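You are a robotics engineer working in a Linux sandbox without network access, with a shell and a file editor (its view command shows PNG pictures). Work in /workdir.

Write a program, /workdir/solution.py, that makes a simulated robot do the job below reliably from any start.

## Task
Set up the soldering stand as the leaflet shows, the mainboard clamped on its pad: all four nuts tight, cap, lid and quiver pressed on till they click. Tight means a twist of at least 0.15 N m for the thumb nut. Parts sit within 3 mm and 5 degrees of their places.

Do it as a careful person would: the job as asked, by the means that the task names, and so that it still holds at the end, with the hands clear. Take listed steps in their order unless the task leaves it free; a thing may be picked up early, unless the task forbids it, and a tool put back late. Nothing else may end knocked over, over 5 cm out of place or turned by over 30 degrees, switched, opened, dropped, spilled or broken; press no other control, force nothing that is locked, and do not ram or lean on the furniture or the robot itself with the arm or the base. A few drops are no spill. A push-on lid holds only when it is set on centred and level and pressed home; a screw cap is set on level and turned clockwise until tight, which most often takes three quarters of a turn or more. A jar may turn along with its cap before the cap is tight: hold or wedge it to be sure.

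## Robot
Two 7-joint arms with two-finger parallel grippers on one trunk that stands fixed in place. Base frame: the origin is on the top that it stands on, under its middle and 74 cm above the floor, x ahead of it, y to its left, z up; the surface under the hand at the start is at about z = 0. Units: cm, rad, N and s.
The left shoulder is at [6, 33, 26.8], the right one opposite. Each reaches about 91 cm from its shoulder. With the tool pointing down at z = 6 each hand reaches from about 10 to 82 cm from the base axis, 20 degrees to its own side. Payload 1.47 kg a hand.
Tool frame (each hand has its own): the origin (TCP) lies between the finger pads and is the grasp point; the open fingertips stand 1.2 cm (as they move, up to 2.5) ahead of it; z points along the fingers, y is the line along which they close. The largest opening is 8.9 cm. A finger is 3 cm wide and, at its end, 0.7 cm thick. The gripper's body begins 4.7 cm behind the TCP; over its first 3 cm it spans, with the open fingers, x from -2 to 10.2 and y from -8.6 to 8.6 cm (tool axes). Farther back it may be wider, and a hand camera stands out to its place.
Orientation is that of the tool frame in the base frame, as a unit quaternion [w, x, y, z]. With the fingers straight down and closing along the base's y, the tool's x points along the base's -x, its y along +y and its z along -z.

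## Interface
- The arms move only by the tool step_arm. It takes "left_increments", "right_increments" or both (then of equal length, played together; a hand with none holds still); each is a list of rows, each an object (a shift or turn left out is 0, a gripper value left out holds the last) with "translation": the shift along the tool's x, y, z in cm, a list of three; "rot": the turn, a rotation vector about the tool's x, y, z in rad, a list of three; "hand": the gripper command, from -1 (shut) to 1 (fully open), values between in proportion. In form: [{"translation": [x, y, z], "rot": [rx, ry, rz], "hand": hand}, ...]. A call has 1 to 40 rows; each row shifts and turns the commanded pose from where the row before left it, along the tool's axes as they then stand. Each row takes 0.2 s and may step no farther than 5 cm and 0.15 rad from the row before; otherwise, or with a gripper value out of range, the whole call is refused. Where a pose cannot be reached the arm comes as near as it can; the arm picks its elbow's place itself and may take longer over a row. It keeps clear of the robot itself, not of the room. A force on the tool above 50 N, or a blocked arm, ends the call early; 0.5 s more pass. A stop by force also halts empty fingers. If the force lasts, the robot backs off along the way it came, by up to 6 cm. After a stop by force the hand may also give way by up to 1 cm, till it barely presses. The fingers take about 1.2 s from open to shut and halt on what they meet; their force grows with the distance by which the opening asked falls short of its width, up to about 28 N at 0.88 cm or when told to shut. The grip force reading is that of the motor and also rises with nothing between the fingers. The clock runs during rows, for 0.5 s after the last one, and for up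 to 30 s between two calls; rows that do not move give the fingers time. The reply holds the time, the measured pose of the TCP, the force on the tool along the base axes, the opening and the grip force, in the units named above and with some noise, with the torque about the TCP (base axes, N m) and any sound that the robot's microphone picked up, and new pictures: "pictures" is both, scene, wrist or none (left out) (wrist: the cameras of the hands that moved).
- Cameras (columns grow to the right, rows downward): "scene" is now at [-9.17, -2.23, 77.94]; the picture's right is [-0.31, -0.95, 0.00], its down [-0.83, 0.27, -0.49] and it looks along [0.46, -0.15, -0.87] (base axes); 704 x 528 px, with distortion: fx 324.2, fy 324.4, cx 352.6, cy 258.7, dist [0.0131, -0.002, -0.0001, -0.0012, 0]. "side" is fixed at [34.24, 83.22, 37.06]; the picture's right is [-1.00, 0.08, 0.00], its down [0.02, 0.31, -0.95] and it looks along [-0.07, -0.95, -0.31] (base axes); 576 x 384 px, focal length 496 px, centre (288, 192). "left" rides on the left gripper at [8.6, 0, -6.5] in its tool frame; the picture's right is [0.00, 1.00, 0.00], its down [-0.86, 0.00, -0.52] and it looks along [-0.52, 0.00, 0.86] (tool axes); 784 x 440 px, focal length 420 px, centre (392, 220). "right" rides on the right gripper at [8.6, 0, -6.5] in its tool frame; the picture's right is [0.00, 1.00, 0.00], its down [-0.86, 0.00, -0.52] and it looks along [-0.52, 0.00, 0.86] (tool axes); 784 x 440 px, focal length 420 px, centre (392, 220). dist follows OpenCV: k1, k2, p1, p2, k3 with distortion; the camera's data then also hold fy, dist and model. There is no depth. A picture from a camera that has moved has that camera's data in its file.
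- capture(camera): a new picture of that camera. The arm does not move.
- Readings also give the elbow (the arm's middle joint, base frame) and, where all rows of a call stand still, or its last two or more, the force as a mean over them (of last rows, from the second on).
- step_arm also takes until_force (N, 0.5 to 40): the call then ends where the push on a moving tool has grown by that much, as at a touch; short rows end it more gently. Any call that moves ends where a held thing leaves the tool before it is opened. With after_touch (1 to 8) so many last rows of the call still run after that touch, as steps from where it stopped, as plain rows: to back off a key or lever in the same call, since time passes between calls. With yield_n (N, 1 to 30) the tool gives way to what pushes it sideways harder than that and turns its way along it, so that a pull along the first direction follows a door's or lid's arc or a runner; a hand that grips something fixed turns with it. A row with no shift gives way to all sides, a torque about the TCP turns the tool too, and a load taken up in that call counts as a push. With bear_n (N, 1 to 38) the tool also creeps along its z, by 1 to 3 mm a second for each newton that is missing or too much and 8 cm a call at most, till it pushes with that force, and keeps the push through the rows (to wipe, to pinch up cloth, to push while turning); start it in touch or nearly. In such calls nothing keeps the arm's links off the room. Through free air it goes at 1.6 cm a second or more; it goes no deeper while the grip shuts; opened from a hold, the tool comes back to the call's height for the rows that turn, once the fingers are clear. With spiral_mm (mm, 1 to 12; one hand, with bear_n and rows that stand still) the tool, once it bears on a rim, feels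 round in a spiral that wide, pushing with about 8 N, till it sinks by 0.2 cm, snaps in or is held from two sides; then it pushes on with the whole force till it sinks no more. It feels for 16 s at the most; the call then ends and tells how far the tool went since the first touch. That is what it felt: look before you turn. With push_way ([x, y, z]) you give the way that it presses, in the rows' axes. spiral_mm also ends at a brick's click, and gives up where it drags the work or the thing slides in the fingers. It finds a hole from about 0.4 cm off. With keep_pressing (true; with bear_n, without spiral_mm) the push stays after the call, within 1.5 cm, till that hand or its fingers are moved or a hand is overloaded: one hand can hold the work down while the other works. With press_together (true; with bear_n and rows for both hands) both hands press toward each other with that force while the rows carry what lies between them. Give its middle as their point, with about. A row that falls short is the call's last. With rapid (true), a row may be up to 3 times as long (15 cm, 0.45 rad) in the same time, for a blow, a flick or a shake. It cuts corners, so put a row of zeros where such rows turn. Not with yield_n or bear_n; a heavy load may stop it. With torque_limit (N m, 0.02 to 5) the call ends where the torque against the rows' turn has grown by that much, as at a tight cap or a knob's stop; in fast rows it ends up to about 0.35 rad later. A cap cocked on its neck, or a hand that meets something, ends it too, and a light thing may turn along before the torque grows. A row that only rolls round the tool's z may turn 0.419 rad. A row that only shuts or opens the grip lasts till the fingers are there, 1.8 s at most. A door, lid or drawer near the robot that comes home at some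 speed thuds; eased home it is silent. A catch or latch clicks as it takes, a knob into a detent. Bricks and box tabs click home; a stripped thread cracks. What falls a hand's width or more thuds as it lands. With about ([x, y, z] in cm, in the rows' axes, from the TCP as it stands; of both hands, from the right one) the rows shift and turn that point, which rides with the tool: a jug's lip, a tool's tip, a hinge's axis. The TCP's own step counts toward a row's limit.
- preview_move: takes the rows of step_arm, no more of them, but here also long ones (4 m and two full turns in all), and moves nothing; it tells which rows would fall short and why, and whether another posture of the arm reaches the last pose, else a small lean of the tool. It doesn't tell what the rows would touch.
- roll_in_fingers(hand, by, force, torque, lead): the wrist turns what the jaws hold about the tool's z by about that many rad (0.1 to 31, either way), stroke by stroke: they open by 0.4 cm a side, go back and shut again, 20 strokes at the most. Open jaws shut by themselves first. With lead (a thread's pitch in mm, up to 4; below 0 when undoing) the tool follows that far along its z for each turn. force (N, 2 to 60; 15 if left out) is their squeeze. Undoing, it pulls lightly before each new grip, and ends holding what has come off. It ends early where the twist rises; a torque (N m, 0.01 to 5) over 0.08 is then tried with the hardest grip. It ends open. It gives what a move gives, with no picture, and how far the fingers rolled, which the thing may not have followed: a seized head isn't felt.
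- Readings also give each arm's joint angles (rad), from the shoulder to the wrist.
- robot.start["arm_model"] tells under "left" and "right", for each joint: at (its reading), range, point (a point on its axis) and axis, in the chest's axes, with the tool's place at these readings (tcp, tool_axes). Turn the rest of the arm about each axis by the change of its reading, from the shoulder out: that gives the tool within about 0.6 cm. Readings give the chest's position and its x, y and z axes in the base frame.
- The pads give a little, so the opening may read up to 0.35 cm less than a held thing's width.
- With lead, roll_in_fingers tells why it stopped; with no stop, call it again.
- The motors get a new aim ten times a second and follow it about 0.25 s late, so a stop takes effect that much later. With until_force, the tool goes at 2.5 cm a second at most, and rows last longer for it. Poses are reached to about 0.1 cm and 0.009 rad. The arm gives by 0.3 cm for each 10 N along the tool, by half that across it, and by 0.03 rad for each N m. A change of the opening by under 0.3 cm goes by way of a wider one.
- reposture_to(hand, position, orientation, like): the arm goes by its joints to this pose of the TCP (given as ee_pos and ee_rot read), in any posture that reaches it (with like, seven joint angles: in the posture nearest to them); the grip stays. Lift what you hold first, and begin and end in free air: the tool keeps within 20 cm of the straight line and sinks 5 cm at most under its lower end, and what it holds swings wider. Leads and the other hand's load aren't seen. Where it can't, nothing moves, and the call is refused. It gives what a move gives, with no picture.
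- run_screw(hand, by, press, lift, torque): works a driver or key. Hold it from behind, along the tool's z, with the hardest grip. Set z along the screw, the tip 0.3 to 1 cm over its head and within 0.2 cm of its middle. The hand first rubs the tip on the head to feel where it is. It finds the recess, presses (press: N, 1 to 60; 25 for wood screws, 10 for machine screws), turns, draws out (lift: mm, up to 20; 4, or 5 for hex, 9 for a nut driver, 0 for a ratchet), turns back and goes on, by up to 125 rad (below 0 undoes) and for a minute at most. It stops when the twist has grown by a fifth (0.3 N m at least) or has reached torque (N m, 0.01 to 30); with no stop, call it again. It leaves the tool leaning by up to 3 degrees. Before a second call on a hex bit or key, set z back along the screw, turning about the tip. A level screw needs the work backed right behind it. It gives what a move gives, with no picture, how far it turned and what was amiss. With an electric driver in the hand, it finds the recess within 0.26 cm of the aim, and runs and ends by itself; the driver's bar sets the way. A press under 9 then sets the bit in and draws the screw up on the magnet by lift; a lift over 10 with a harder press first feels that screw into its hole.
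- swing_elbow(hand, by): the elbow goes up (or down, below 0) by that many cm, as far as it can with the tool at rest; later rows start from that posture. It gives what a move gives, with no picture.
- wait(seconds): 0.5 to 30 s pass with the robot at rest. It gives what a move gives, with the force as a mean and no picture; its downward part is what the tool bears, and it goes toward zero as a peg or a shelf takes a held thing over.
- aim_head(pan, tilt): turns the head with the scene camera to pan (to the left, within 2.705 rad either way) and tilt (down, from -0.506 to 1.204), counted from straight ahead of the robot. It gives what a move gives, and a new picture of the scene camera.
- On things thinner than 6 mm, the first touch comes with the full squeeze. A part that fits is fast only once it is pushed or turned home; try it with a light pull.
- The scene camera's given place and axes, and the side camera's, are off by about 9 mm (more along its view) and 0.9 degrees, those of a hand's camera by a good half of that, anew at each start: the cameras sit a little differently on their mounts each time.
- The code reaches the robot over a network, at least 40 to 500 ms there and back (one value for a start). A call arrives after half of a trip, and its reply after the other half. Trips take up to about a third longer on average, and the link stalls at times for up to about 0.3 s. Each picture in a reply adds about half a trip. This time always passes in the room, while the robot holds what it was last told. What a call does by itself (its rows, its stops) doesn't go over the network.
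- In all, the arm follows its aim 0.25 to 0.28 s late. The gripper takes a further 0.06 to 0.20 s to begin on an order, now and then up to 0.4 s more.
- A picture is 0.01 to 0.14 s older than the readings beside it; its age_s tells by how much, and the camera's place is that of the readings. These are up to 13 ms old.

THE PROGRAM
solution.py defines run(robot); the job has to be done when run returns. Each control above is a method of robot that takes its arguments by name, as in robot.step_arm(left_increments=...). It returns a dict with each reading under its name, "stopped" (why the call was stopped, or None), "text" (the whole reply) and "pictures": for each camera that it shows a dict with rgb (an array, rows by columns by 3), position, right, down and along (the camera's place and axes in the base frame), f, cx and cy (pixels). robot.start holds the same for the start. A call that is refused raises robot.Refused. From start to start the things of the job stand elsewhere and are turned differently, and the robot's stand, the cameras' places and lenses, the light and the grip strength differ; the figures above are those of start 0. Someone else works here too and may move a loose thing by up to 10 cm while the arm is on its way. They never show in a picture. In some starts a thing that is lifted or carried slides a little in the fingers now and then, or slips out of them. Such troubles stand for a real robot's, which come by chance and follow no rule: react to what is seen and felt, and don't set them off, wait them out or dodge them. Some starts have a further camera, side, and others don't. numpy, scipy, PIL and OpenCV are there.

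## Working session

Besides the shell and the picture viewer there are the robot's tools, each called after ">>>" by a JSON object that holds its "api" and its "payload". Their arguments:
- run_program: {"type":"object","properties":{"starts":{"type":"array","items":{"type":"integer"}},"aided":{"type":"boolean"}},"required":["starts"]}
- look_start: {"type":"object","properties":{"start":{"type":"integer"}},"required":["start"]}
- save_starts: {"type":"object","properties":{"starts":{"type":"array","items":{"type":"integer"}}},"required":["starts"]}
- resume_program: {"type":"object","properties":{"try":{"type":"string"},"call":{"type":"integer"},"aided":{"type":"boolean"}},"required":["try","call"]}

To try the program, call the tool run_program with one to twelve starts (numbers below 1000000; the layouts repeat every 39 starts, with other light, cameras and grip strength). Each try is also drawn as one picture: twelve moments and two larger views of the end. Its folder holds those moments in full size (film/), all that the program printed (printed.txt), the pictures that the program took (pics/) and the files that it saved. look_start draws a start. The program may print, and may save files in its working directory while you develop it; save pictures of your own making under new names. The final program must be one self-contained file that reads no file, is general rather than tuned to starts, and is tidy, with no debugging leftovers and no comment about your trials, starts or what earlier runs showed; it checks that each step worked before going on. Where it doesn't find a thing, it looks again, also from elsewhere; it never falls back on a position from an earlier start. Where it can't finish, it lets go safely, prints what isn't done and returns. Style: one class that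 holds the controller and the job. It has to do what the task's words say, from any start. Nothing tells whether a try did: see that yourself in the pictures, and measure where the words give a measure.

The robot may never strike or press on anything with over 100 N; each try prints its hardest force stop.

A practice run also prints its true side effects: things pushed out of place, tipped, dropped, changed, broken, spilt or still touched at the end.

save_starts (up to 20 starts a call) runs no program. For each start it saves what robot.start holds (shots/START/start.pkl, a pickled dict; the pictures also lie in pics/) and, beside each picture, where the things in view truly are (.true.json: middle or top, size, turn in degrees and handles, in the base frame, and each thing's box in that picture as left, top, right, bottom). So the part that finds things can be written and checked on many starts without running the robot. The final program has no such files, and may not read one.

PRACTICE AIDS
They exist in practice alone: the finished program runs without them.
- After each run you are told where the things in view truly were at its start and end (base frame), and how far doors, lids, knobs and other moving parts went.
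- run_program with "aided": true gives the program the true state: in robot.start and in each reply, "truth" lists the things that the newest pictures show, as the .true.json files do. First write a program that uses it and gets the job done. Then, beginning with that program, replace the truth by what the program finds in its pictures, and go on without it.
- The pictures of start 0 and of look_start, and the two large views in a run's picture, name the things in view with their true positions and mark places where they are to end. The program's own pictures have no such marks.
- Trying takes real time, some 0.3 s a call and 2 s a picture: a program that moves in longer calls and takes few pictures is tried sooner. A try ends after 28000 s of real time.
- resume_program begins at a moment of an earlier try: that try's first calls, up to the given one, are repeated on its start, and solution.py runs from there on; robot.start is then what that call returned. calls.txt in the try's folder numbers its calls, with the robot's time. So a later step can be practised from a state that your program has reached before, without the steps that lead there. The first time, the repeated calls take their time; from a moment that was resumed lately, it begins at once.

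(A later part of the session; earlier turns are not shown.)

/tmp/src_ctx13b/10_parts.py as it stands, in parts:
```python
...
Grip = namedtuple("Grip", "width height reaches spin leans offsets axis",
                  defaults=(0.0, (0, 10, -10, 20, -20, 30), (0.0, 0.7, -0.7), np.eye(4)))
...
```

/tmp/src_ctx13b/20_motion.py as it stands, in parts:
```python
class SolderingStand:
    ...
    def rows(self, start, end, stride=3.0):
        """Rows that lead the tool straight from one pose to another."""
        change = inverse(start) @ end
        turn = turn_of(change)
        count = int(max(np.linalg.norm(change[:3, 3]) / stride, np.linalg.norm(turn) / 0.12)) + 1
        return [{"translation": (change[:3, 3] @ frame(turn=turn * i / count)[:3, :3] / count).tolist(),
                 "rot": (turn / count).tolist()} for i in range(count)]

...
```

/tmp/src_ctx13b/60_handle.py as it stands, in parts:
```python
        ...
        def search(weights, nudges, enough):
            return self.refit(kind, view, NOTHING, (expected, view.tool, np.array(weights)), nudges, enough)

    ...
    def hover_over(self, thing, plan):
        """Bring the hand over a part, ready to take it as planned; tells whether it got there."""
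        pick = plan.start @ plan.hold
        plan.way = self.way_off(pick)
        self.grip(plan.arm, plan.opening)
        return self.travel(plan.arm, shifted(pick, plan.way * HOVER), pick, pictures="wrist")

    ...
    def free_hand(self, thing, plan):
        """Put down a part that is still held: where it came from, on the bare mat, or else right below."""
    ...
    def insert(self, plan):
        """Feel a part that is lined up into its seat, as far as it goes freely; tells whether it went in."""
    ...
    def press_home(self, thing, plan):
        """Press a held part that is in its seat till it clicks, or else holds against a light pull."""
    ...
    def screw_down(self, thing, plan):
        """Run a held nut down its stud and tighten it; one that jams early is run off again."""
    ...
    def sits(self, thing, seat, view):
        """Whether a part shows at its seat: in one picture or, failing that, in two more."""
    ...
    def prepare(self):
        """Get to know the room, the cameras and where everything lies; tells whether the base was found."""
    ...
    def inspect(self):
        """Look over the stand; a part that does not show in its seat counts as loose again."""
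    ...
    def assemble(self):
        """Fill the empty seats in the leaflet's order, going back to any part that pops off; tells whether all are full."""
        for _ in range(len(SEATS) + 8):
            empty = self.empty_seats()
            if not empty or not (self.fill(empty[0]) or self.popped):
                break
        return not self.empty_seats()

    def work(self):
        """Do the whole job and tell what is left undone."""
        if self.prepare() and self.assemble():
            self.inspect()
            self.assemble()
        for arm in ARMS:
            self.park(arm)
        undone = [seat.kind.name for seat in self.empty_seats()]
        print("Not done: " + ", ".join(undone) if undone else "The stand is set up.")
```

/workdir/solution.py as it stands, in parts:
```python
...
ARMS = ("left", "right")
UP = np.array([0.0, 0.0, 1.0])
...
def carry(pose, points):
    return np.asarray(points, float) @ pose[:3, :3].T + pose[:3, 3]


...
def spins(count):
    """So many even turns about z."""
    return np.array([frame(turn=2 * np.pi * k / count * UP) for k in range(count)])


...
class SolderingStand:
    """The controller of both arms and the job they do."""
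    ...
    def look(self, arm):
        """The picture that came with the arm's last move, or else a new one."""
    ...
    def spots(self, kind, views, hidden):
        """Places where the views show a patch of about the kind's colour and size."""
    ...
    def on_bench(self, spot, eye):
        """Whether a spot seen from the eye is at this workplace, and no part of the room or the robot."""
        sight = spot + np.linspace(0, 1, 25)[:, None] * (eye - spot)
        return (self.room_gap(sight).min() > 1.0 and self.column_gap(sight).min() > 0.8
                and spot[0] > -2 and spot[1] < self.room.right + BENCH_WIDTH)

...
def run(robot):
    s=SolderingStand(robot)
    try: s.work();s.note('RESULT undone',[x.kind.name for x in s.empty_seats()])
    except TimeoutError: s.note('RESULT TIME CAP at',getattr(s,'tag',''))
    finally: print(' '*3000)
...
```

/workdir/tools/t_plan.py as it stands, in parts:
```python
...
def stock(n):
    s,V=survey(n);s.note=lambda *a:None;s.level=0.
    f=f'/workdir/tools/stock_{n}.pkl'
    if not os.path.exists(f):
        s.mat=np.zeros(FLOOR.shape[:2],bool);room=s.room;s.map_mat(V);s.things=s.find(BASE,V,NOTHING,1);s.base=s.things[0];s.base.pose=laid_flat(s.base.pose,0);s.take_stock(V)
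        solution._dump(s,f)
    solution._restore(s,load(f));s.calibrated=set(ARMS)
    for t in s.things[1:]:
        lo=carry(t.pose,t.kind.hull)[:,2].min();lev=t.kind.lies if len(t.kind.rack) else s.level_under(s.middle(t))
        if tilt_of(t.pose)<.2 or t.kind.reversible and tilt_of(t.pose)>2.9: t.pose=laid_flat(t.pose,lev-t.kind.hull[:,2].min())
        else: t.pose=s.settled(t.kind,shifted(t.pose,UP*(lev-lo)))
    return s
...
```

```bash
cd /workdir; cat src/00_head.py; sed -n 1,256p src/60_handle.py
```

```text
"""Set up the soldering stand as its leaflet shows.

The head camera measures the room; the hand cameras find the parts by colour
and fit solid models to their edges.  Lengths are cm, angles rad, forces N, and
poses are 4 x 4 matrices in the robot's base frame unless said otherwise.
"""
import re
from collections import namedtuple
from itertools import product
from types import SimpleNamespace

import cv2
import numpy as np
from scipy import ndimage
from scipy.spatial.transform import Rotation

ARMS = ("left", "right")
UP = np.array([0.0, 0.0, 1.0])


def frame(position=(0, 0, 0), turn=(0, 0, 0)):
    """Pose from a position and a rotation vector."""
    pose = np.eye(4)
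    pose[:3, :3] = cv2.Rodrigues(np.array(turn, float))[0]
    pose[:3, 3] = position
    return pose


def inverse(pose):
    out = np.eye(4)
    out[:3, :3] = pose[:3, :3].T
    out[:3, 3] = -pose[:3, :3].T @ pose[:3, 3]
    return out


def carry(pose, points):
    return np.asarray(points, float) @ pose[:3, :3].T + pose[:3, 3]


def shifted(pose, shift):
    return frame(shift) @ pose


def turn_of(pose):
    return Rotation.from_matrix(pose[:3, :3]).as_rotvec()


def unit(vector):
    return vector / (np.linalg.norm(vector, axis=-1, keepdims=True) + 1e-12)


def wrap(angle):
    return (angle + np.pi) % (2 * np.pi) - np.pi


def tilt_of(pose):
    return np.arccos(np.clip(pose[2, 2], -1, 1))


def yaw_of(pose):
    return np.arctan2(pose[1, 0] - pose[0, 1], pose[0, 0] + pose[1, 1])


def laid_flat(pose, height):
    return frame((*pose[:2, 3], height), UP * yaw_of(pose))


def spins(count):
    """So many even turns about z."""
    return np.array([frame(turn=2 * np.pi * k / count * UP) for k in range(count)])


def hand_down(position, yaw, lean=0.0):
    """Tool pose with the fingers down; a positive lean lifts the camera's side."""
    return frame(position, (0, 0, yaw)) @ frame(turn=(0, np.pi + lean, 0))


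def fingertip(width):
    """How far the fingertips stand ahead of the TCP at this opening."""
    return np.sqrt(5.5 ** 2 - (width / 2 - 0.8) ** 2) - 2.98


# ---------------------------------------------------------------- the robot

OPEN = 8.88
CAMERA_LEAN = np.arctan2(0.5167, 0.8562)
CAMERA_MOUNT = (frame((8.62, 0, -6.55), (0, -CAMERA_LEAN, 0))
                @ frame(turn=(0, 0, np.pi / 2)))
REST = (0.0, -0.5, 0.0, 1.65, 0.0, 2.0)
# Families of postures, by the angle of the third joint.  To reach near the shoulder the
# upper arm also leans back by a given angle, and the elbow folds out to the side.
SWIVELS = [(angle, None) for angle in (0.0, 0.5, -0.5, 1.0, -1.0)]
FOLDS = [(-1.3, back) for back in (-1.0, -1.25, -1.5)]

# Balls (x, y, z, radius) that cover the links.  Those of the arm are given by
# link for the upright arm, from the shoulder; those of the hand in tool axes.
LINK_BALLS = {
    2: [(0, 0, 12, 7.5), (0, 0, 21, 7.0)],
    3: [(5.25, 0, 29.3, 9.5)],
    4: [(-1, 0, 37, 7.5), (-2.5, 0, 46, 5.5), (-2.5, 0, 55, 6.0)],
    5: [(-2.5, 0, 63.6, 7.5)],
}
HAND_BALLS = np.array([
    (0, 0, -24.3, 5.5), (0, 0, -17.3, 4.5), (0, 0, -13, 4.3), (0, 0, -8.5, 3.8), (-3, 0, -9.8, 2.6),
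    (0, 6.3, -6, 2.4), (0, -6.3, -6, 2.4),
    (0, 3.5, -7.5, 2.5), (0, -3.5, -7.5, 2.5), (8.6, 0, -7, 2.5), (5.5, 0, -10, 2.5),
    (0, 4.5, -2.5, 1.8), (0, -4.5, -2.5, 1.8)], float)
# Capsules (from, to, radius): the foot and shoulder of each arm, and the head's column.
COLUMNS = np.array([(6, 33, 0, 6, 33, 20, 5.3), (6, 33, 24, 6, 33, 27, 7.5),
                    (6, -33, 0, 6, -33, 20, 5.3), (6, -33, 24, 6, -33, 27, 7.5),
                    (0, 0, 0, 0, 0, 8, 7.0), (0, 0, 10, -14, 0, 75, 3.5)])
# The robot keeps each arm so much farther from these than the balls need; likewise
# either hand from the shoulders, and one arm from the other.
SELF_MARGINS = dict(left=(2.6, -1.0, 2.6, 4.5, 0.0, 0.0), right=(2.6, 4.5, 2.6, -1.0, 0.0, 0.0))
# Ahead of the other arm's shoulder, where its motor does not stand out, these will do.
CLOSE_MARGINS = dict(left=(2.6, -1.0, 2.6, 1.5, 0.0, 0.0), right=(2.6, 1.5, 2.6, -1.0, 0.0, 0.0))
SHOULDER_MARGINS = (0.0, 1.0, 0.0, 1.0, 0.0, 0.0)
ARM_MARGIN = 4.0
# An easel leans back by this much for each cm of its height.  For a part that
# cannot be had otherwise, the hand may feel its way so much nearer to it.
EASEL_SLOPE, EASEL_HEIGHT, EASEL_LEEWAY = 0.46, 32.0, 1.5

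BENCH_WIDTH = 116.0
SWEEPS = (0.0, -11.0, 9.0)
HOVER = 4.5
SLANTS = np.vstack([np.zeros(3), 0.4 * spins(12)[:, :3, 0], 0.8 * spins(12)[:, :3, 0]])
CARRY_HEIGHTS = (4.4, 5.8, 7.2, 9.0)
LIKELY, SURE = 0.4, 0.56
# A model is compared with a picture on so many cells each way, and slid across it by so many.
CELLS, SLIDE = 20, 9
FLOOR = np.stack(np.meshgrid(np.arange(-8, 100, 0.5), np.arange(-110, 110, 0.5), [0.0], indexing="ij"), -1)[:, :, 0]

    # ------------------------------------------------------- taking and putting

    def follow(self, thing, view):
        """Refit a resting thing's place and turn on one picture; tells whether it shows there."""
        kind = thing.kind
        weights = np.array([0, 0, 1e3 if kind is BASE else 1e5, 1e7, 1e7, 0])
        nudges = (0.45 if kind is BASE else 0.3) * np.array([(1, 0, 0, 0), (-1, 0, 0, 0), (0, 1, 0, 0), (0, -1, 0, 0)])
        pose, met = self.refit(kind, view, self.others(thing), (thing.pose, np.eye(4), weights), nudges)
        self.note("follow", kind.name, (pose - thing.pose)[:3, 3].round(2), round(yaw_of(pose @ inverse(thing.pose)), 3), round(met, 2))
        still = np.abs(pose - thing.pose)[:3, 3].max() < 0.12 and abs(yaw_of(pose @ inverse(thing.pose))) < 0.01
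        if met < (0.42 if kind is not BASE else 0.3 if still else 0.45):
            return False
        self.relocate(thing, pose)
        return True

    def follow_hold(self, thing, plan, view, fresh=False):
        """Refit how a part sits between the fingers.

        Freshly gripped it is still at the height where it lay; later on it may have slid, mostly along the fingers.
        """
        kind, expected = thing.kind, view.tool @ inverse(plan.hold)

        def search(weights, nudges, enough):
            return self.refit(kind, view, NOTHING, (expected, view.tool, np.array(weights)), nudges, enough)

        if fresh:
            nudges = [(0, y, 0, turn) for y in (0, 0.2, -0.2) for turn in (0, 0.06, -0.06) if kind.fold]
            pose, met = search([1e2, 2e3, 1e5, 1e5, 2e4, 1e3], nudges + [(0.3, 0, 0, 0), (-0.3, 0, 0, 0)], 0.68)
            plan.met = met
        else:
            pose, met = search([1e4, 2e3, 1e2, 1e5, 1e4, 1e3], [(0, 0, z, 0) for z in (0.3, 0.6, 0.9)], plan.met - 0.08)
            if met < plan.met - 0.12:
                wide = search([30, 2e3, 30, 1e5, 3e2, 1e3], list(product((0, 0.4, -0.4), [0], (0, 0.4, 0.8), [0])), plan.met)
                pose, met = wide if wide[1] > met + 0.1 else (pose, met)
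        self.note("hold", kind.name, carry(inverse(view.tool) @ pose, kind.middle).round(2), 'change', (carry(inverse(view.tool) @ pose, kind.middle) - carry(inverse(plan.hold), kind.middle)).round(2), turn_of(inverse(view.tool) @ pose @ inverse(expected) @ view.tool).round(3), round(met, 2))
        if met > 0.35:
            plan.hold = inverse(pose) @ view.tool
        thing.pose = view.tool @ inverse(plan.hold)
        self.load[plan.arm] = carry(inverse(plan.hold), kind.hull[::3])
        return met > 0.35

    def lower(self, arm, pose, force=3.0, stride=0.12, **options):
        """Go gently to a pose, or till something is touched; gives what is left of the way."""
        self.move(arm, pose, stride, until_force=force, **options)
        return pose[:3, 3] - self.pose(arm)[:3, 3]

    def push(self, arm, shift, force, stride=0.12):
        """Go gently by a shift from where the tool is, or till the hand meets a force."""
        self.aim = {}
        self.lower(arm, shifted(self.pose(arm), shift), force, stride)

    def unload(self, arm):
        self.load[arm], self.held = np.zeros((0, 3)), None

    @staticmethod
    def way_off(pose):
        """The steepest way up along the faces of the fingers."""
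        return unit(UP - pose[:3, 1] * pose[2, 1])

    def let_go(self, arm, width, way=None):
        self.grip(arm, width)
        self.unload(arm)
        way = self.way_off(self.pose(arm)) if way is None else way
        self.move(arm, shifted(self.pose(arm), way * HOVER), 1.0, pictures="wrist")

    def hover_over(self, thing, plan):
        """Bring the hand over a part, ready to take it as planned; tells whether it got there."""
        pick = plan.start @ plan.hold
        plan.way = self.way_off(pick)
        self.grip(plan.arm, plan.opening)
        return self.travel(plan.arm, shifted(pick, plan.way * HOVER), pick, pictures="wrist")

    def seize(self, thing, plan):
        """Grip a part from above it; tells whether it is between the fingers."""
        arm, thing.pose, pick = plan.arm, plan.start, plan.start @ plan.hold
        if not self.follow(thing, self.look(arm)):
            return False
        if not self.close_on(thing, plan):
            self.shunned.append((arm, pick))
            self.let_go(arm, plan.opening)
            return False
        view = self.look(arm)
        hand = inverse(view.tool) @ thing.pose
        gripped = UP * carry(plan.hold, UP * fingertip(plan.width))[2]
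        plan.hold = inverse(shifted(hand, (0, carry(inverse(plan.hold) - hand, gripped)[1], 0)))
        self.follow_hold(thing, plan, view, fresh=True)
        self.held, self.grasp, plan.pick = thing, plan, self.pose(arm)
        return True

    def lift(self, plan):
        """Lift a gripped part, or let it be if it resists; tells whether it came."""
        arm = plan.arm
        self.lower(arm, shifted(plan.pick, plan.way * HOVER), 9.0, 0.45)
        if self.now["stopped"] and self.held and (self.pose(arm) - plan.pick)[2, 3] < HOVER - 1:
            self.lower(arm, plan.pick)
            self.let_go(arm, plan.opening)
        return bool(self.held)

    def close_on(self, thing, plan):
        """Lower the open fingers round a part and shut them; tells whether it is between them."""
        arm, way, pick = plan.arm, plan.way, thing.pose @ plan.hold
        self.lower(arm, shifted(pick, way * 1.4), 4.0, 0.5)
        if self.now["stopped"]:
            return False
        short = -self.lower(arm, pick) @ way
        if short > 0.06 and not self.now["stopped"]:
            self.push(arm, -way * short, 3.0)
        if (self.pose(arm) - pick)[:3, 3] @ way > 0.35:
            return False
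        self.grip(arm, 0.0, pictures="wrist")
        # Fingers that bear on something as they shut have ridden up on the part.
        give = 0.15 if self.now[arm + "_wrist_force"][2] > 3.0 else 0.5
        return plan.width - give < self.width(arm) < plan.width + 0.4

    def set_down(self, thing, plan, put):
        """Carry a held part to a pose of the tool at which it stands on the bench, and leave it there."""
        arm = plan.arm
        if self.travel(arm, shifted(put, UP * 1.5), put) and self.held:
            self.lower(arm, shifted(put, UP * -0.4), 2.0)
            self.leave(thing, plan)

    def leave(self, thing, plan):
        if self.held:
            thing.pose = self.pose(plan.arm) @ inverse(plan.hold)
        self.let_go(plan.arm, plan.width + 0.8)

    def free_hand(self, thing, plan):
        """Put down a part that is still held: where it came from, on the bare mat, or else right below."""
        if not self.held:
            return
        arm, lowest = plan.arm, carry(plan.pick @ inverse(plan.hold), thing.kind.hull)[:, 2].min()
        lowered = shifted(plan.pick, -np.r_[plan.pick[:2, 3], lowest])
        spots = [shifted(turn @ lowered, spot) for spot in self.free_spots(thing, [arm]) for turn in spins(4)]
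        for put in spots + [plan.pick] if self.popped else [plan.pick] + spots:
            if self.held:
                self.set_down(thing, plan, put)
        if self.held:
            self.push(arm, -UP * self.pose(arm)[2, 3], 3.0, 0.4)
            self.leave(thing, plan)

    # ------------------------------------------------------ seating and fastening

    def line_up(self, thing, plan):
        """Bring a held part over its seat and sight both; tells whether it is ready to go in."""
        arm, seat = plan.arm, plan.seat
        for _ in range(3):
            put = plan.end @ plan.hold
            there = self.travel(arm, shifted(put, self.lead_in(seat)), put, pictures="wrist")
            view = there and self.look(arm)
            if not self.held:
                return False
            if there:
                end = inverse(self.base.pose) @ plan.end
                if not self.follow_hold(thing, plan, view):
                    return False
                if not self.follow(self.base, view) and not self.base_checked:
                    self.base.seen = False
                    return False
                plan.end = self.base.pose @ end
                if np.isfinite(self.put_costs(thing, seat, (plan.end @ plan.hold)[None], plan.width, -0.15)[0]):
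                    return True
            plan.end = self.best_end(thing, seat, arm, plan.width, plan.hold, -0.15)[1]
            if plan.end is None:
                return False
        return False

    def insert(self, plan):
        """Feel a part that is lined up into its seat, as far as it goes freely; tells whether it went in."""
        arm, seat, put, way = plan.arm, plan.seat, plan.end @ plan.hold, plan.end[:3, 2]
        slack = seat.drop + {None: 0.13, "click": 0.35, "screw": seat.entry + 0.2}[seat.fix]

        def short():
            self.note("   short", (self.pose(arm) - put)[:3, 3].round(2), self.now[arm + "_wrist_force"], str(self.now["stopped"])[26:70], self.now.get("heard") or "")
            return (self.pose(arm) - put)[:3, 3] @ way

        self.lower(arm, shifted(put, way * (seat.entry + 0.5)), 4.0, 0.3)
        if not self.now["stopped"]:
            self.lower(arm, shifted(put, way * -0.3), stride=0.12 if seat.entry < 3 else 0.2)
        left = short()
        for feel in (False, True, False):
            if not self.held or left > seat.entry + 0.4:
                return False
            if feel and (left > slack or seat.fix == "screw"):
                self.play(arm, [{}] * 3, bear_n=8.0, spiral_mm=3.5, push_way=(-way @ self.pose(arm)[:3, :3]).tolist())
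                left = short()
            elif left > slack:
                self.push(arm, -way * (left + 0.5), 7.0)
                left = short()
        return bool(self.held) and (seat.entry - 0.45 if seat.fix == "screw" else -0.6) < left <= slack

    def ease_grip(self, arm):
        """Let the grip go slack by degrees, which the fingers do only in rows that move."""
        self.play(arm, [{"hand": 2 * width / OPEN - 1, "translation": [0.0, 0.0, 0.011 * (-1) ** k]}
                        for k, width in enumerate(np.linspace(0.6, LIGHT_HOLD, 10).tolist())] + [{}] * 3, pictures="wrist")

    def sheathe(self, plan):
        """Slide the iron into its quiver, held so lightly that it gives way before the quiver does."""
        arm, entry, way = plan.arm, plan.seat.entry, plan.end[:3, 2]

        def go(height):
            put = shifted(plan.end @ plan.hold, way * height)
            left = -self.lower(arm, put, 3.0, 0.2) @ way
            if self.held and self.now[arm + "_gripper_force"] < 1.0:
                self.note_fall()
            self.note("   sheathe", height, ((self.pose(arm) - put)[:3, 3] @ self.seat_pose(plan.seat)[:3, :3]).round(2), self.now[arm + "_gripper_force"], str(self.now["stopped"])[:20], self.now.get("heard") or "")
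            return bool(self.held) and not self.popped and left < 0.45

        if not go(entry + 0.5):
            return False
        self.ease_grip(arm)
        if all(go(height) for height in (entry - 1.0, 3.0, 1.7, 0.3)):
            return True
        if self.held:
            go(entry + 1.0)
        if self.held:
            self.grip(arm, 0.0)
        return False

    def press_home(self, thing, plan):
        """Press a held part that is in its seat till it clicks, or else holds against a light pull."""
        arm, way = plan.arm, plan.end[:3, 2]
        for _ in range(2):
            for force in (12.0, 17.0, 22.0):
                if self.held and not thing.fast:
                    self.push(arm, -way * (0.5 + force / 25), force, 0.08)
                    self.note("   pressed", force, (self.pose(plan.arm) - plan.end @ plan.hold)[:3, 3].round(2), self.now[plan.arm + "_wrist_force"], str(self.now["stopped"])[26:70], self.now.get("heard"))
            if thing.fast or not self.held:
                break
            self.move(arm, shifted(plan.end @ plan.hold, way * 0.45), 0.05)
            popped = "pop" in (self.now.get("heard") or "")
            thing.fast = not popped and self.play(arm, [{}] * 4)[arm + "_wrist_force"] @ way < -2.0
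            self.note("   pulled", self.now[plan.arm + "_wrist_force"], popped)
            self.move(arm, plan.end @ plan.hold, 0.1)
        return thing.fast

    def roll(self, thing, plan, by, **options):
        """Turn a nut in the fingers; gives how far, and why that stopped.

        Rolling swings the elbow and the camera round, for which there is no room near a shoulder:
        there the arm makes one short stroke and goes back to the posture it began in.
        """
        arm, way = plan.arm, float(np.sign(by))
        start = self.tool_at(arm, plan.posture)
        near = self.hemmed_in(arm, start)
        self.order("roll_in_fingers", hand=arm, by=way * SHORT_STROKE if near else by, lead=way * NUT_PITCH, **options)
        stroke, stopped = abs(self.now.get("fingers rolled", 0.0)), self.now["stopped"] or ""
        thing.rolled += way * stroke
        self.note("   rolled", stroke, (self.pose(arm) - plan.end @ plan.hold)[:3, 3].round(2), stopped[:20], self.now.get("heard") or "", self.joints(arm).round(2), self.now.get("strokes"))
        if near and self.held:
            sunk = (thing.rolled - plan.rolled) * NUT_PITCH / (20 * np.pi)
            joints = self.solve(arm, shifted(start, -UP * sunk), plan.posture)
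            self.swing(arm, plan.posture if joints is None else joints)
            self.note("     back", (self.pose(arm) - plan.end @ plan.hold)[:3, 3].round(2), self.now["stopped"], self.now[arm + "_wrist_force"])
        return stroke, stopped
```

```bash
cd /workdir; sed -n 1,60p src/20_motion.py; grep -n "def order" -A45 src/20_motion.py; grep -n "def note_fall" -A25 src/20_motion.py; grep -n "def park" -A25 src/20_motion.py; sed -n 350,362p src/30_vision.py; sed -n 105,126p src/40_survey.py; sed -n 186,197p src/40_survey.py
```

```text
class SolderingStand:
    """The controller of both arms and the job they do."""

    def __init__(self, robot):
        self.robot = robot
        self.now = robot.start
        self.chains = {arm: self.read_chain(arm) for arm in ARMS}
        for arm in ARMS:
            self.chains[arm].parked = self.balls(arm, np.r_[REST, 0])
        self.room = self.mat = self.base = None
        self.trays = self.racks = NOTHING
        self.offset = {arm: np.zeros(3) for arm in ARMS}
        self.mount = {arm: np.eye(4) for arm in ARMS}
        self.standoffs = {arm: [] for arm in ARMS}
        self.calibrated = set()
        self.tint = {}
        self.things = []
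        self.load = {arm: np.zeros((0, 3)) for arm in ARMS}
        self.held = self.grasp = None
        self.base_checked = False
        self.margins = SELF_MARGINS
        self.fallen = set()
        self.aim = {}
        self.trail = {arm: [] for arm in ARMS}
        self.level, self.skyline, self.leeway = 0.0, 8.5, 0.0
        self.shunned = []
        self.popped = None

    # ------------------------------------------------------------ kinematics

    def read_chain(self, arm):
        """Joint axes, tool pose and covering balls of the upright arm."""
        model = self.robot.start["arm_model"][arm]
        moved = frame(self.robot.start["chest position"])
        points, axes = [], []
        for point, axis, angle in zip(model["point"], model["axis"], model["at"]):
            axis = unit(np.array(axis, float))
            points.append(carry(moved, point))
            axes.append(moved[:3, :3] @ axis)
            moved = moved @ frame(point, -angle * axis) @ frame(-np.array(point))
        tool = frame(model["tcp"], Rotation.from_matrix(np.transpose(model["tool_axes"])).as_rotvec())
        tool = moved @ tool
        balls = {link: np.array(rows, float) + [*points[0], 0] for link, rows in LINK_BALLS.items()}
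        balls[7] = np.c_[carry(tool, HAND_BALLS[:, :3]), HAND_BALLS[:, 3]]
        limits = np.array(model["range"]) + [0.05, -0.05]
        # The wrist is never to bend back, toward the bench, nor to fold up on the forearm.
        limits[5] = 0.1, 2.75
        return SimpleNamespace(points=np.array(points), axes=np.array(axes), tool=tool, balls=balls, limits=limits)

    def links(self, arm, joints):
        """How each link has moved from the upright arm."""
        chain = self.chains[arm]
        moved = [np.eye(4)]
        for point, axis, angle in zip(chain.points, chain.axes, joints):
            step = frame(turn=angle * axis)
            step[:3, 3] = point - step[:3, :3] @ point
            moved.append(moved[-1] @ step)
        return np.array(moved)

    def tool_at(self, arm, joints):
275:    def order(self, control, **arguments):
276-        """Call one of the robot's controls; a refusal counts as a stop."""
277-        try:
278-            self.now = getattr(self.robot, control)(**arguments)
279-        except self.robot.Refused as refusal:
280-            self.now = dict(self.now, stopped=f"refused: {refusal}", pictures={}, heard=None)
281-        if "until_force" in arguments and "leant" in self.now.get("text", ""):
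282-            self.now = dict(self.now, stopped=self.now["stopped"] or "the arm leant on something")
283-        for sound in re.findall("pop|snap|click", self.now.get("heard") or ""):
284-            self.note_sound(sound)
285-        if self.now["stopped"] or "bear_n" in arguments or "torque" in arguments:
286-            self.aim = {}
287-        if self.held and ("left the tool" in (self.now["stopped"] or "")
288-                          or self.width(self.grasp.arm) < self.grasp.width - 0.6):
289-            self.note_fall()
290-        return self.now
291-
292-    def note_sound(self, sound):
293-        """A pop tells that a clicked part has come loose, and a click that it has gone home."""
294-        clicked = [thing for thing in self.things if thing.seat and thing.seat.fix == "click"]
295-        if self.held and self.grasp.seat and self.grasp.seat.fix == "click":
296-            self.held.fast = sound != "pop"
297-        elif sound == "pop" and clicked:
298-            thing = min(clicked, key=lambda thing: min(
299-                np.linalg.norm(self.pose(arm)[:2, 3] - thing.pose[:2, 3]) + self.pose(arm)[2, 3] for arm in ARMS))
300-            self.popped = thing, thing.seat
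301-            thing.seat, thing.fast = None, False
302-        elif sound != "pop" and self.popped:
303-            (thing, seat), self.popped = self.popped, None
304-            thing.seat, thing.fast = seat, True
305-
306-    def note_fall(self):
307-        """Take it that the held part now lies below the hand."""
308-        thing, arm = self.held, self.grasp.arm
309-        pose = self.pose(arm) @ inverse(self.grasp.hold)
310-        hull = carry(pose, thing.kind.hull)
311-        thing.pose = shifted(pose, UP * (self.ground(hull.mean(0), self.obstacles()) - hull[:, 2].min()))
312-        thing.seen, thing.score, thing.misses = False, LIKELY, max(0, thing.misses - 1)
313-        self.fallen.add(thing.kind.name)
314-        self.note("FELL", thing.kind.name, thing.pose[:3, 3].round(1), "from", round(hull[:, 2].min(), 1))
315-        self.unload(arm)
316-
317-    def rows(self, start, end, stride=3.0):
318-        """Rows that lead the tool straight from one pose to another."""
319-        change = inverse(start) @ end
320-        turn = turn_of(change)
306:    def note_fall(self):
307-        """Take it that the held part now lies below the hand."""
308-        thing, arm = self.held, self.grasp.arm
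309-        pose = self.pose(arm) @ inverse(self.grasp.hold)
310-        hull = carry(pose, thing.kind.hull)
311-        thing.pose = shifted(pose, UP * (self.ground(hull.mean(0), self.obstacles()) - hull[:, 2].min()))
312-        thing.seen, thing.score, thing.misses = False, LIKELY, max(0, thing.misses - 1)
313-        self.fallen.add(thing.kind.name)
314-        self.note("FELL", thing.kind.name, thing.pose[:3, 3].round(1), "from", round(hull[:, 2].min(), 1))
315-        self.unload(arm)
316-
317-    def rows(self, start, end, stride=3.0):
318-        """Rows that lead the tool straight from one pose to another."""
319-        change = inverse(start) @ end
320-        turn = turn_of(change)
321-        count = int(max(np.linalg.norm(change[:3, 3]) / stride, np.linalg.norm(turn) / 0.12)) + 1
322-        return [{"translation": (change[:3, 3] @ frame(turn=turn * i / count)[:3, :3] / count).tolist(),
323-                 "rot": (turn / count).tolist()} for i in range(count)]
324-
325-    def play(self, arm, rows, **options):
326-        for first in range(0, len(rows), 40):
327-            self.order("step_arm", **{arm + "_increments": rows[first:first + 40]}, **options)
328-            if self.now["stopped"]:
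329-                break
330-        return self.now
331-
410:    def parked(self, arm):
411-        return np.abs(self.joints(arm)[:6] - REST).max() < 0.15
412-
413:    def park(self, arm):
414-        """Raise the arm over its own base, where it is in nobody's way."""
415-        if self.parked(arm):
416-            return True
417-        rest = np.r_[REST, np.clip(self.joints(arm)[6], -2.9, 2.9)]
418-        self.rise(arm)
419-        if self.assume(arm, rest):
420-            return True
421-        # Where no new way is open, the arm backs out along the one it came by.
422-        for joints in self.trail[arm][:-9:-1]:
423-            if np.abs(joints - self.joints(arm)).max() > 0.1 and self.swing(arm, joints) and self.assume(arm, rest):
424-                return True
425-        self.rise(arm, 20.0)
426-        return self.assume(arm, rest)
427-
428-    def grip(self, arm, width, **options):
429-        """Bring the fingers to an opening, or shut them on what is between them."""
430-        return self.play(arm, [{"hand": float(np.clip(2 * width / OPEN - 1, -1, 1))}], **options)
431-
432-    # ---------------------------------------------------------------- the room
433-
434-    def measure_room(self):
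435-        """Find the two walls and the easels from where the green mat ends."""
436-        self.mat = np.zeros(FLOOR.shape[:2], bool)
437-        for pan in (0.45, -0.45):
438-            self.mat |= self.mat_in(self.order("aim_head", pan=pan, tilt=1.0)["pictures"]["scene"])
        return (self.room_gap(sight).min() > 1.0 and self.column_gap(sight).min() > 0.8
                and spot[0] > -2 and spot[1] < self.room.right + BENCH_WIDTH)

    def find(self, kind, views, hidden, count):
        """The best few things of a kind in the views."""
        results = [self.identify(kind, views, spot, hidden) for spot in self.spots(kind, views, hidden)[:count + 10]]
        things = []
        for pose, score in sorted(results, key=lambda result: -result[1]):
            self.note("   ", kind.name, pose[:3, 3].round(1), round(np.degrees(tilt_of(pose))), round(score, 2))
            thing = SimpleNamespace(kind=kind, pose=pose, score=score, seat=None, seen=False, misses=0,
                                    shifted=False, fast=False, rolled=0.0)
            apart = all(np.linalg.norm(self.middle(thing) - self.middle(other)) > (13 if kind in TRAYS else 1.1)
                        for other in things)
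        poses.sort(key=lambda pose: (np.arctan2(pose[1, 0], pose[0, 0]) - outward + np.pi) % (2 * np.pi))
        return self.solve_mount(self.views_from(arm, poses))

    def solve_mount(self, views):
        pose, loose = self.base.pose, (self.base.pose, np.eye(4), np.array([0, 0, 10, 2e4, 2e4, 0]))
        fits = [self.fit(BASE, pose, [view], reaches=(1.8, 1.4, 1.0, 0.6, 0.4, 0.2, 0.1), prior=loose) for view in views]
        matches = [self.match(BASE, own, view, NOTHING, 0.1) for view, (own, met) in zip(views, fits) if met > 0.45]
        self.note("calibration", [round(met, 2) for _, met in fits])
        if len(matches) < 3:
            return False
        for span in (60.0, 12.0, 4.0):
            for match in matches:
                match.span = span
            pose = self.adjust(BASE, pose, matches, calibrate=True)
        for reach in (0.3, 0.15, 0.1):
            pose = self.adjust(BASE, pose, [self.match(BASE, pose, view, NOTHING, reach) for view in views], calibrate=True)
        met = self.fit(BASE, pose, views, reaches=())[1]
        self.note(views[0].arm, "mount", self.mount[views[0].arm][:3, 3].round(2), turn_of(self.mount[views[0].arm]).round(4),
                  "base", pose[:3, 3].round(3), turn_of(pose).round(4), round(met, 2))
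        if met > 0.5:
            self.level = (pose[2, 3] + self.level * len(self.calibrated)) / (1 + len(self.calibrated))
            self.base.pose = laid_flat(pose, self.level)
        if thing is not self.base:
            kind, hidden = thing.kind, self.solids_of(other for other in self.things if other is not thing
                                                      and (other.seen or other.score > max(SURE, thing.score)))
        for _ in range(2):
            middle = carry(pose, kind.middle)
            views = self.views_on(middle, thing, max(21.0, 2.2 * kind.size))
            pose, thing.score = self.identify(kind, views, middle, hidden, known=pose)
            self.note("locate", kind.name, pose[:3, 3].round(2), round(np.degrees(tilt_of(pose))), round(thing.score, 2))
            if thing.score > SURE:
                self.relocate(thing, self.settled(kind, pose))
                thing.seen, own = True, self.solids_of([thing])
                self.things = [other for other in self.things if other is thing or other is self.base or other.seat
```

```bash
cd /workdir; cat > /tmp/e1.py <<'EOF'
import sys; sys.path.insert(0,'/workdir/tools'); from ed import *
p='/workdir/src/60_handle.py'
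s=open(p).read()
a='''        if self.prepare() and self.assemble():
            self.inspect()
            self.assemble()
        for arm in ARMS:
'''
b='''        try:
            if self.prepare() and self.assemble():
                self.inspect()
                self.assemble()
        except (ArithmeticError, AttributeError, LookupError, TypeError, ValueError, cv2.error) as error:
            print(f"Stopped by {error!r}")
            self.free_hand(self.held, self.grasp)
        for arm in ARMS:
'''
assert s.count(a)==1
open(p,'w').write(s.replace(a,b))
EOF
python3 /tmp/e1.py
cat > final.py <<'EOF'
import ast, glob
src = ''.join(open(f).read() for f in sorted(glob.glob('/workdir/src/[0-8]*.py')))
drop = set()
for node in ast.walk(ast.parse(src)):
    if isinstance(node, ast.Expr) and isinstance(node.value, ast.Call) and getattr(node.value.func, 'attr', '') == 'note':
        drop |= set(range(node.lineno, node.end_lineno + 1))
out = ''.join(l for i, l in enumerate(src.splitlines(True), 1) if i not in drop).rstrip('\n')
out += '\n\n\ndef run(robot):\n    SolderingStand(robot).work()\n'
open('/workdir/solution.py', 'w').write(out)
print(len(drop), 'lines dropped')
EOF
python3 final.py; python3 -c "import solution; print('ok')"; wc -l solution.py; python3 -m pyflakes solution.py 2>&1 | head; grep -n "print(\|open(\|pickle\|truth\|self\.note(" solution.py; awk 'length>130' solution.py | wc -l; awk '{ if (length>m) m=length } END {print m}' solution.py
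python3 - <<'EOF'
import ast,re
src=open('/workdir/solution.py').read()
t=ast.parse(src)
# unused locals / args / methods / globals
for f in ast.walk(t):
    if isinstance(f,ast.FunctionDef):
        st={n.id for n in ast.walk(f) if isinstance(n,ast.Name) and isinstance(n.ctx,ast.Store)}|{a.arg for a in f.args.args}
        ld={n.id for n in ast.walk(f) if isinstance(n,ast.Name) and isinstance(n.ctx,ast.Load)}
        u=st-ld-{'_'}
        if u: print('unused in',f.name,u)
        if len(re.findall(r'\b'+f.name+r'\b',src))<2 and f.name!='__init__': print('unused def',f.name)
for n in t.body:
    if isinstance(n,ast.Assign):
        for x in ast.walk(n):
            if isinstance(x,ast.Name) and isinstance(x.ctx,ast.Store) and len(re.findall(r'\b'+x.id+r'\b',src))<2: print('unused global',x.id)
import builtins,solution
for f in ast.walk(t):
    if isinstance(f,ast.Attribute) and isinstance(f.value,ast.Name) and f.value.id=='self' and isinstance(f.ctx,ast.Load):
        if not hasattr(solution.SolderingStand,f.attr) and not re.search(r'self\.'+f.attr+r'\b[^\n]*=',src): print('missing attr',f.attr)
EOF
```

```text
16 lines dropped
ok
2145 solution.py
python3.13: No module named pyflakes
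2136:            print(f"Stopped by {error!r}")
2141:        print("Not done: " + ", ".join(undone) if undone else "The stand is set up.")
2
145
unused in rows {'self'}
unused in hover_over {'thing'}
unused in sits {'seat'}
```

```bash
cd /workdir; grep -n "hover_over\|self.sits\|def sits\|self.rows(\|def rows" src/[0-8]*.py | cut -c1-190; awk 'length>125 {print FILENAME": "FNR": "$0}' solution.py; grep -n "#" solution.py | grep -v -- "-----" | cut -c1-170
```

```text
src/20_motion.py:317:    def rows(self, start, end, stride=3.0):
src/20_motion.py:336:        self.play(arm, self.rows(start, pose, stride), **options)
src/60_handle.py:67:    def hover_over(self, thing, plan):
src/60_handle.py:271:    def sits(self, thing, seat, view):
src/60_handle.py:326:        return self.sits(thing, seat, self.look(arm)) and (thing.fast or not seat.fix)
src/60_handle.py:389:            if plan is None or self.hover_over(thing, plan):
solution.py: 293:     "gold": [dict(red=(0.25, 0.7), blue=(-9, -0.22)), dict(red=(0.11, 0.4), blue=(-9, 0.16), light=(0.45, 9), glint=(0.55, 9))],
solution.py: 335:     cores = np.array([carry(one["pose"], spins(8)[:, :3, 0] * [*np.maximum(0.6 * one["half"], (one["half"] + one["hole"]) / 2), 0]
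solution.py: 372:     area=24, fold=1, lies=1.3, grips=[Grip(4.3, -0.15, (0.5, 0.35, -0.02), spin, (0, 10, -10, 20, -20, 30, -30, 40), (0.0, 0.7, -0.7, 1.2, -1.2))
solution.py: 382:               grips=[Grip(1.4, 0.6, (0.35, 0.15, 0.03, -0.08), 0.0, (0, 10, -10, 15, -15, 20, -20, 30), (0.0, 0.35, -0.35, 0.9, -0.9))])
solution.py: 1346:                         and self.on_bench(point + UP, eye) and ray_hits(solids, eye, point[None] + UP - eye).min(initial=9) > 0.9
solution.py: 1671:         costs[(room < thing.kind.size + 1.2) | (spots[:, 0] < 12) | (spots[:, 1] > self.room.right + BENCH_WIDTH - 10)] = np.inf
solution.py: 1688:             rests = [shifted(rest, -np.r_[carry(rest, kind.middle)[:2], carry(rest, kind.hull)[:, 2].min()]) for rest in rests]
solution.py: 1968:             if off is not None and np.linalg.norm(off[:3, 3]) < 0.2 + thing.kind.play and np.linalg.norm(turn_of(off)) < 0.06:
solution.py: 2011:         thing.fast = self.press_home(thing, plan) if seat.fix == "click" else self.screw_down(thing, plan) if seat.fix else False
90:# Families of postures, by the angle of the third joint.  To reach near the shoulder the
91:# upper arm also leans back by a given angle, and the elbow folds out to the side.
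95:# Balls (x, y, z, radius) that cover the links.  Those of the arm are given by
96:# link for the upright arm, from the shoulder; those of the hand in tool axes.
108:# Capsules (from, to, radius): the foot and shoulder of each arm, and the head's column.
112:# The robot keeps each arm so much farther from these than the balls need; likewise
113:# either hand from the shoulders, and one arm from the other.
115:# Ahead of the other arm's shoulder, where its motor does not stand out, these will do.
119:# An easel leans back by this much for each cm of its height.  For a part that
120:# cannot be had otherwise, the hand may feel its way so much nearer to it.
129:# A model is compared with a picture on so many cells each way, and slid across it by so many.
280:# A colour is told by its logarithms, counted from the mat's: red and blue against
281:# green, cool (blue against red), light, and glint (light against its surroundings).
414:# The order in which they are looked for: what is found hides its own pixels from the later ones.
420:# A nut runs down its stud by so many rad, at this pitch (mm), and is tightened to this torque (N m).
422:# Nearer than this to its own or the other shoulder, an arm turns a nut in strokes of so many rad.
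441:# Let go, the iron leans a little farther over in its quiver.
443:# Asked for this opening, the fingers just hold the iron, and let it swivel and slide.
490:        # The wrist is never to bend back, toward the bench, nor to fold up on the forearm.
864:        # Where no new way is open, the arm backs out along the one it came by.
969:            # The camera's given place may stand out from its mount, along its view.
1193:        # A thing that has fallen may lie on its own colour; a large one is then known by its edges.
1244:        # A thing that has fallen may lie on the base or the pad.
1607:        # Opening draws the fingertips back, so wide open they get nearest to an arm's foot.
1809:        # Fingers that bear on something as they shut have ridden up on the part.
1965:        # From above, a long thing shows too little of its tilt.
2050:        # Past the iron the hand's camera sees little of the base, so the base is looked at beforehand.
2103:        # A part that would not come or would not go in may have pushed the base.
```

```bash
cd /workdir; grep -n '"gold": \[' -B1 -A1 src/10_parts.py; grep -n 'cores = np.array' -A1 src/10_parts.py; grep -n 'area=24, fold=1' -B4 -A2 src/10_parts.py; grep -n 'grips=\[Grip(1.4, 0.6' -B2 src/10_parts.py; grep -n "self.on_bench(point + UP, eye)" -B2 -A2 src/[0-8]*.py; grep -n "costs\[(room < thing" -B1 -A1 src/50_plan.py; grep -n "rests = \[shifted(rest" src/50_plan.py
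```

```text
161-    "orange": [dict(red=(0.38, 9), blue=(-9, -0.08))],
162:    "gold": [dict(red=(0.25, 0.7), blue=(-9, -0.22)), dict(red=(0.11, 0.4), blue=(-9, 0.16), light=(0.45, 9), glint=(0.55, 9))],
163-    "yellow": [dict(red=(0.12, 0.43), blue=(-9, -0.55), light=(-0.4, 9))],
204:    cores = np.array([carry(one["pose"], spins(8)[:, :3, 0] * [*np.maximum(0.6 * one["half"], (one["half"] + one["hole"]) / 2), 0]
205-                            + UP * one["height"] / 2) for one in bulky])
237-    solid(0, 0, -0.22, -0.12, (2.95, 2.0), paint="board", skip="TBS"),
238-    solid(-0.136, -0.66, -0.12, -0.118, (0.376, 0.376), skip="BS", shade=1),
239-    solid(-0.6, 0.71, -0.12, 0.03, (0.556, 0.565), skip="BS"), solid(-1.92, 0.58, -0.12, 0.035, (0.655, 0.765), skip="BS"),
240-    solid(1.1, -1.74, -0.12, 0.21, (0.35, 0.575), skip="BS"), solid(0.79, 1.73, -0.12, 0.175, (0.6, 0.235), skip="BS")],
241:    area=24, fold=1, lies=1.3, grips=[Grip(4.3, -0.15, (0.5, 0.35, -0.02), spin, (0, 10, -10, 20, -20, 30, -30, 40), (0.0, 0.7, -0.7, 1.2, -1.2))
242-                                     for spin in (0, np.pi)],
243-    rack=[solid(0, 0, -1.0, -0.22, (2.0, 1.2))], drawn=[outline_of(BOARD_EDGE, -0.12, 0.25)])
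249-SPACER = kind("spacer", [solid(0, 0, 0, 1.045, 0.695, 0.355, "black", "b", (0, 1))],
250-              area=1.8, count=4, tips=(0, 90), reversible=True,
251:              grips=[Grip(1.4, 0.6, (0.35, 0.15, 0.03, -0.08), 0.0, (0, 10, -10, 15, -15, 20, -20, 30), (0.0, 0.35, -0.35, 0.9, -0.9))])
src/40_survey.py-45-                if (all(apart(pose @ CAMERA_MOUNT, other @ CAMERA_MOUNT) for other in chosen)
src/40_survey.py-46-                        and self.setbacks(arm, pose[None])[0] < 0.9
src/40_survey.py:47:                        and self.on_bench(point + UP, eye) and ray_hits(solids, eye, point[None] + UP - eye).min(initial=9) > 0.9
src/40_survey.py-48-                        and self.hand_gap([pose, self.overhead(arm, pose)], OPEN, self.obstacles(near=point)).min() > 2.0
src/40_survey.py-49-                        and self.posture(arm, [self.overhead(arm, pose), pose])[1] > 0.8):
136-        costs += 2 * np.maximum(0, 16 - apart) + np.maximum(0, 26 - apart)
137:        costs[(room < thing.kind.size + 1.2) | (spots[:, 0] < 12) | (spots[:, 1] > self.room.right + BENCH_WIDTH - 10)] = np.inf
138-        kept = []
154:            rests = [shifted(rest, -np.r_[carry(rest, kind.middle)[:2], carry(rest, kind.hull)[:, 2].min()]) for rest in rests]
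```

```bash
cd /workdir; cp solution.py /tmp/before.py; cat > /tmp/e1.py <<'EOF'
def sub(f,a,b):
    p='/workdir/src/'+f; s=open(p).read(); assert s.count(a)==1,(f,a,s.count(a)); open(p,'w').write(s.replace(a,b))
sub('10_parts.py','''blue=(-9, -0.22)), dict(red=(0.11, 0.4), blue=(-9, 0.16)''','''blue=(-9, -0.22)),
             dict(red=(0.11, 0.4), blue=(-9, 0.16)''')
sub('10_parts.py','''carry(one["pose"], spins(8)[:, :3, 0] * [*np.maximum(0.6''','''carry(one["pose"], spins(8)[:, :3, 0]
                            * [*np.maximum(0.6''')
sub('10_parts.py','''lies=1.3, grips=[Grip(4.3, -0.15, (0.5, 0.35, -0.02), spin, (0, 10, -10, 20, -20, 30, -30, 40), (0.0, 0.7, -0.7, 1.2, -1.2))
                                     for spin''','''lies=1.3,
    grips=[Grip(4.3, -0.15, (0.5, 0.35, -0.02), spin, (0, 10, -10, 20, -20, 30, -30, 40), (0.0, 0.7, -0.7, 1.2, -1.2))
           for spin''')
sub('10_parts.py','''(0, 10, -10, 15, -15, 20, -20, 30), (0.0, 0.35, -0.35, 0.9, -0.9))])''','''(0, 10, -10, 15, -15, 20, -20, 30),
                          (0.0, 0.35, -0.35, 0.9, -0.9))])''')
sub('40_survey.py','''self.on_bench(point + UP, eye) and ray_hits''','''self.on_bench(point + UP, eye)
                        and ray_hits''')
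sub('50_plan.py','''(spots[:, 0] < 12) | (spots[:, 1] >''','''(spots[:, 0] < 12)
              | (spots[:, 1] >''')
sub('50_plan.py','''[:, 2].min()]) for rest in rests]''','''[:, 2].min()])
                     for rest in rests]''')
EOF
python3 /tmp/e1.py; python3 final.py; python3 -c "
import ast
print('same ast', ast.dump(ast.parse(open('/tmp/before.py').read()))==ast.dump(ast.parse(open('solution.py').read())))"
cat > /tmp/e2.py <<'EOF'
def sub(f,a,b):
    p='/workdir/src/'+f; s=open(p).read(); assert s.count(a)==1,(f,a,s.count(a)); open(p,'w').write(s.replace(a,b))
sub('20_motion.py','    def rows(self, start, end','    @staticmethod\n    def rows(start, end')
sub('60_handle.py','def hover_over(self, thing, plan)','def hover_over(self, plan)')
sub('60_handle.py','self.hover_over(thing, plan)','self.hover_over(plan)')
sub('60_handle.py','def sits(self, thing, seat, view)','def sits(self, thing, view)')
sub('60_handle.py','self.sits(thing, seat, self.look(arm))','self.sits(thing, self.look(arm))')
sub('60_handle.py','''        thing.fast = self.press_home(thing, plan) if seat.fix == "click" else self.screw_down(thing, plan) if seat.fix else False
''','''        fasten = {"click": self.press_home, "screw": self.screw_down}.get(seat.fix)
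        thing.fast = bool(fasten) and fasten(thing, plan)
''')
EOF
python3 /tmp/e2.py; python3 final.py; python3 -c "import solution; print('ok')"; diff /tmp/before.py solution.py | grep '^[<>]' | cut -c1-170; rm -rf /tmp/src_final1; cp -r src /tmp/src_final1; cp solution.py /tmp/solution_final1.py
```

```text
16 lines dropped
same ast True
16 lines dropped
ok
<     "gold": [dict(red=(0.25, 0.7), blue=(-9, -0.22)), dict(red=(0.11, 0.4), blue=(-9, 0.16), light=(0.45, 9), glint=(0.55, 9))],
>     "gold": [dict(red=(0.25, 0.7), blue=(-9, -0.22)),
>              dict(red=(0.11, 0.4), blue=(-9, 0.16), light=(0.45, 9), glint=(0.55, 9))],
<     cores = np.array([carry(one["pose"], spins(8)[:, :3, 0] * [*np.maximum(0.6 * one["half"], (one["half"] + one["hole"]) / 2), 0]
>     cores = np.array([carry(one["pose"], spins(8)[:, :3, 0]
>                             * [*np.maximum(0.6 * one["half"], (one["half"] + one["hole"]) / 2), 0]
<     area=24, fold=1, lies=1.3, grips=[Grip(4.3, -0.15, (0.5, 0.35, -0.02), spin, (0, 10, -10, 20, -20, 30, -30, 40), (0.0, 0.7, -0.7, 1.2, -1.2))
<                                      for spin in (0, np.pi)],
>     area=24, fold=1, lies=1.3,
>     grips=[Grip(4.3, -0.15, (0.5, 0.35, -0.02), spin, (0, 10, -10, 20, -20, 30, -30, 40), (0.0, 0.7, -0.7, 1.2, -1.2))
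>            for spin in (0, np.pi)],
<               grips=[Grip(1.4, 0.6, (0.35, 0.15, 0.03, -0.08), 0.0, (0, 10, -10, 15, -15, 20, -20, 30), (0.0, 0.35, -0.35, 0.9, -0.9))])
>               grips=[Grip(1.4, 0.6, (0.35, 0.15, 0.03, -0.08), 0.0, (0, 10, -10, 15, -15, 20, -20, 30),
>                           (0.0, 0.35, -0.35, 0.9, -0.9))])
<     def rows(self, start, end, stride=3.0):
>     @staticmethod
>     def rows(start, end, stride=3.0):
<                         and self.on_bench(point + UP, eye) and ray_hits(solids, eye, point[None] + UP - eye).min(initial=9) > 0.9
>                         and self.on_bench(point + UP, eye)
>                         and ray_hits(solids, eye, point[None] + UP - eye).min(initial=9) > 0.9
<         costs[(room < thing.kind.size + 1.2) | (spots[:, 0] < 12) | (spots[:, 1] > self.room.right + BENCH_WIDTH - 10)] = np.inf
>         costs[(room < thing.kind.size + 1.2) | (spots[:, 0] < 12)
>               | (spots[:, 1] > self.room.right + BENCH_WIDTH - 10)] = np.inf
<             rests = [shifted(rest, -np.r_[carry(rest, kind.middle)[:2], carry(rest, kind.hull)[:, 2].min()]) for rest in rests]
>             rests = [shifted(rest, -np.r_[carry(rest, kind.middle)[:2], carry(rest, kind.hull)[:, 2].min()])
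>                      for rest in rests]
<     def hover_over(self, thing, plan):
>     def hover_over(self, plan):
<     def sits(self, thing, seat, view):
>     def sits(self, thing, view):
<         thing.fast = self.press_home(thing, plan) if seat.fix == "click" else self.screw_down(thing, plan) if seat.fix else False
>         fasten = {"click": self.press_home, "screw": self.screw_down}.get(seat.fix)
>         thing.fast = bool(fasten) and fasten(thing, plan)
<         return self.sits(thing, seat, self.look(arm)) and (thing.fast or not seat.fix)
>         return self.sits(thing, self.look(arm)) and (thing.fast or not seat.fix)
<             if plan is None or self.hover_over(thing, plan):
>             if plan is None or self.hover_over(plan):
```

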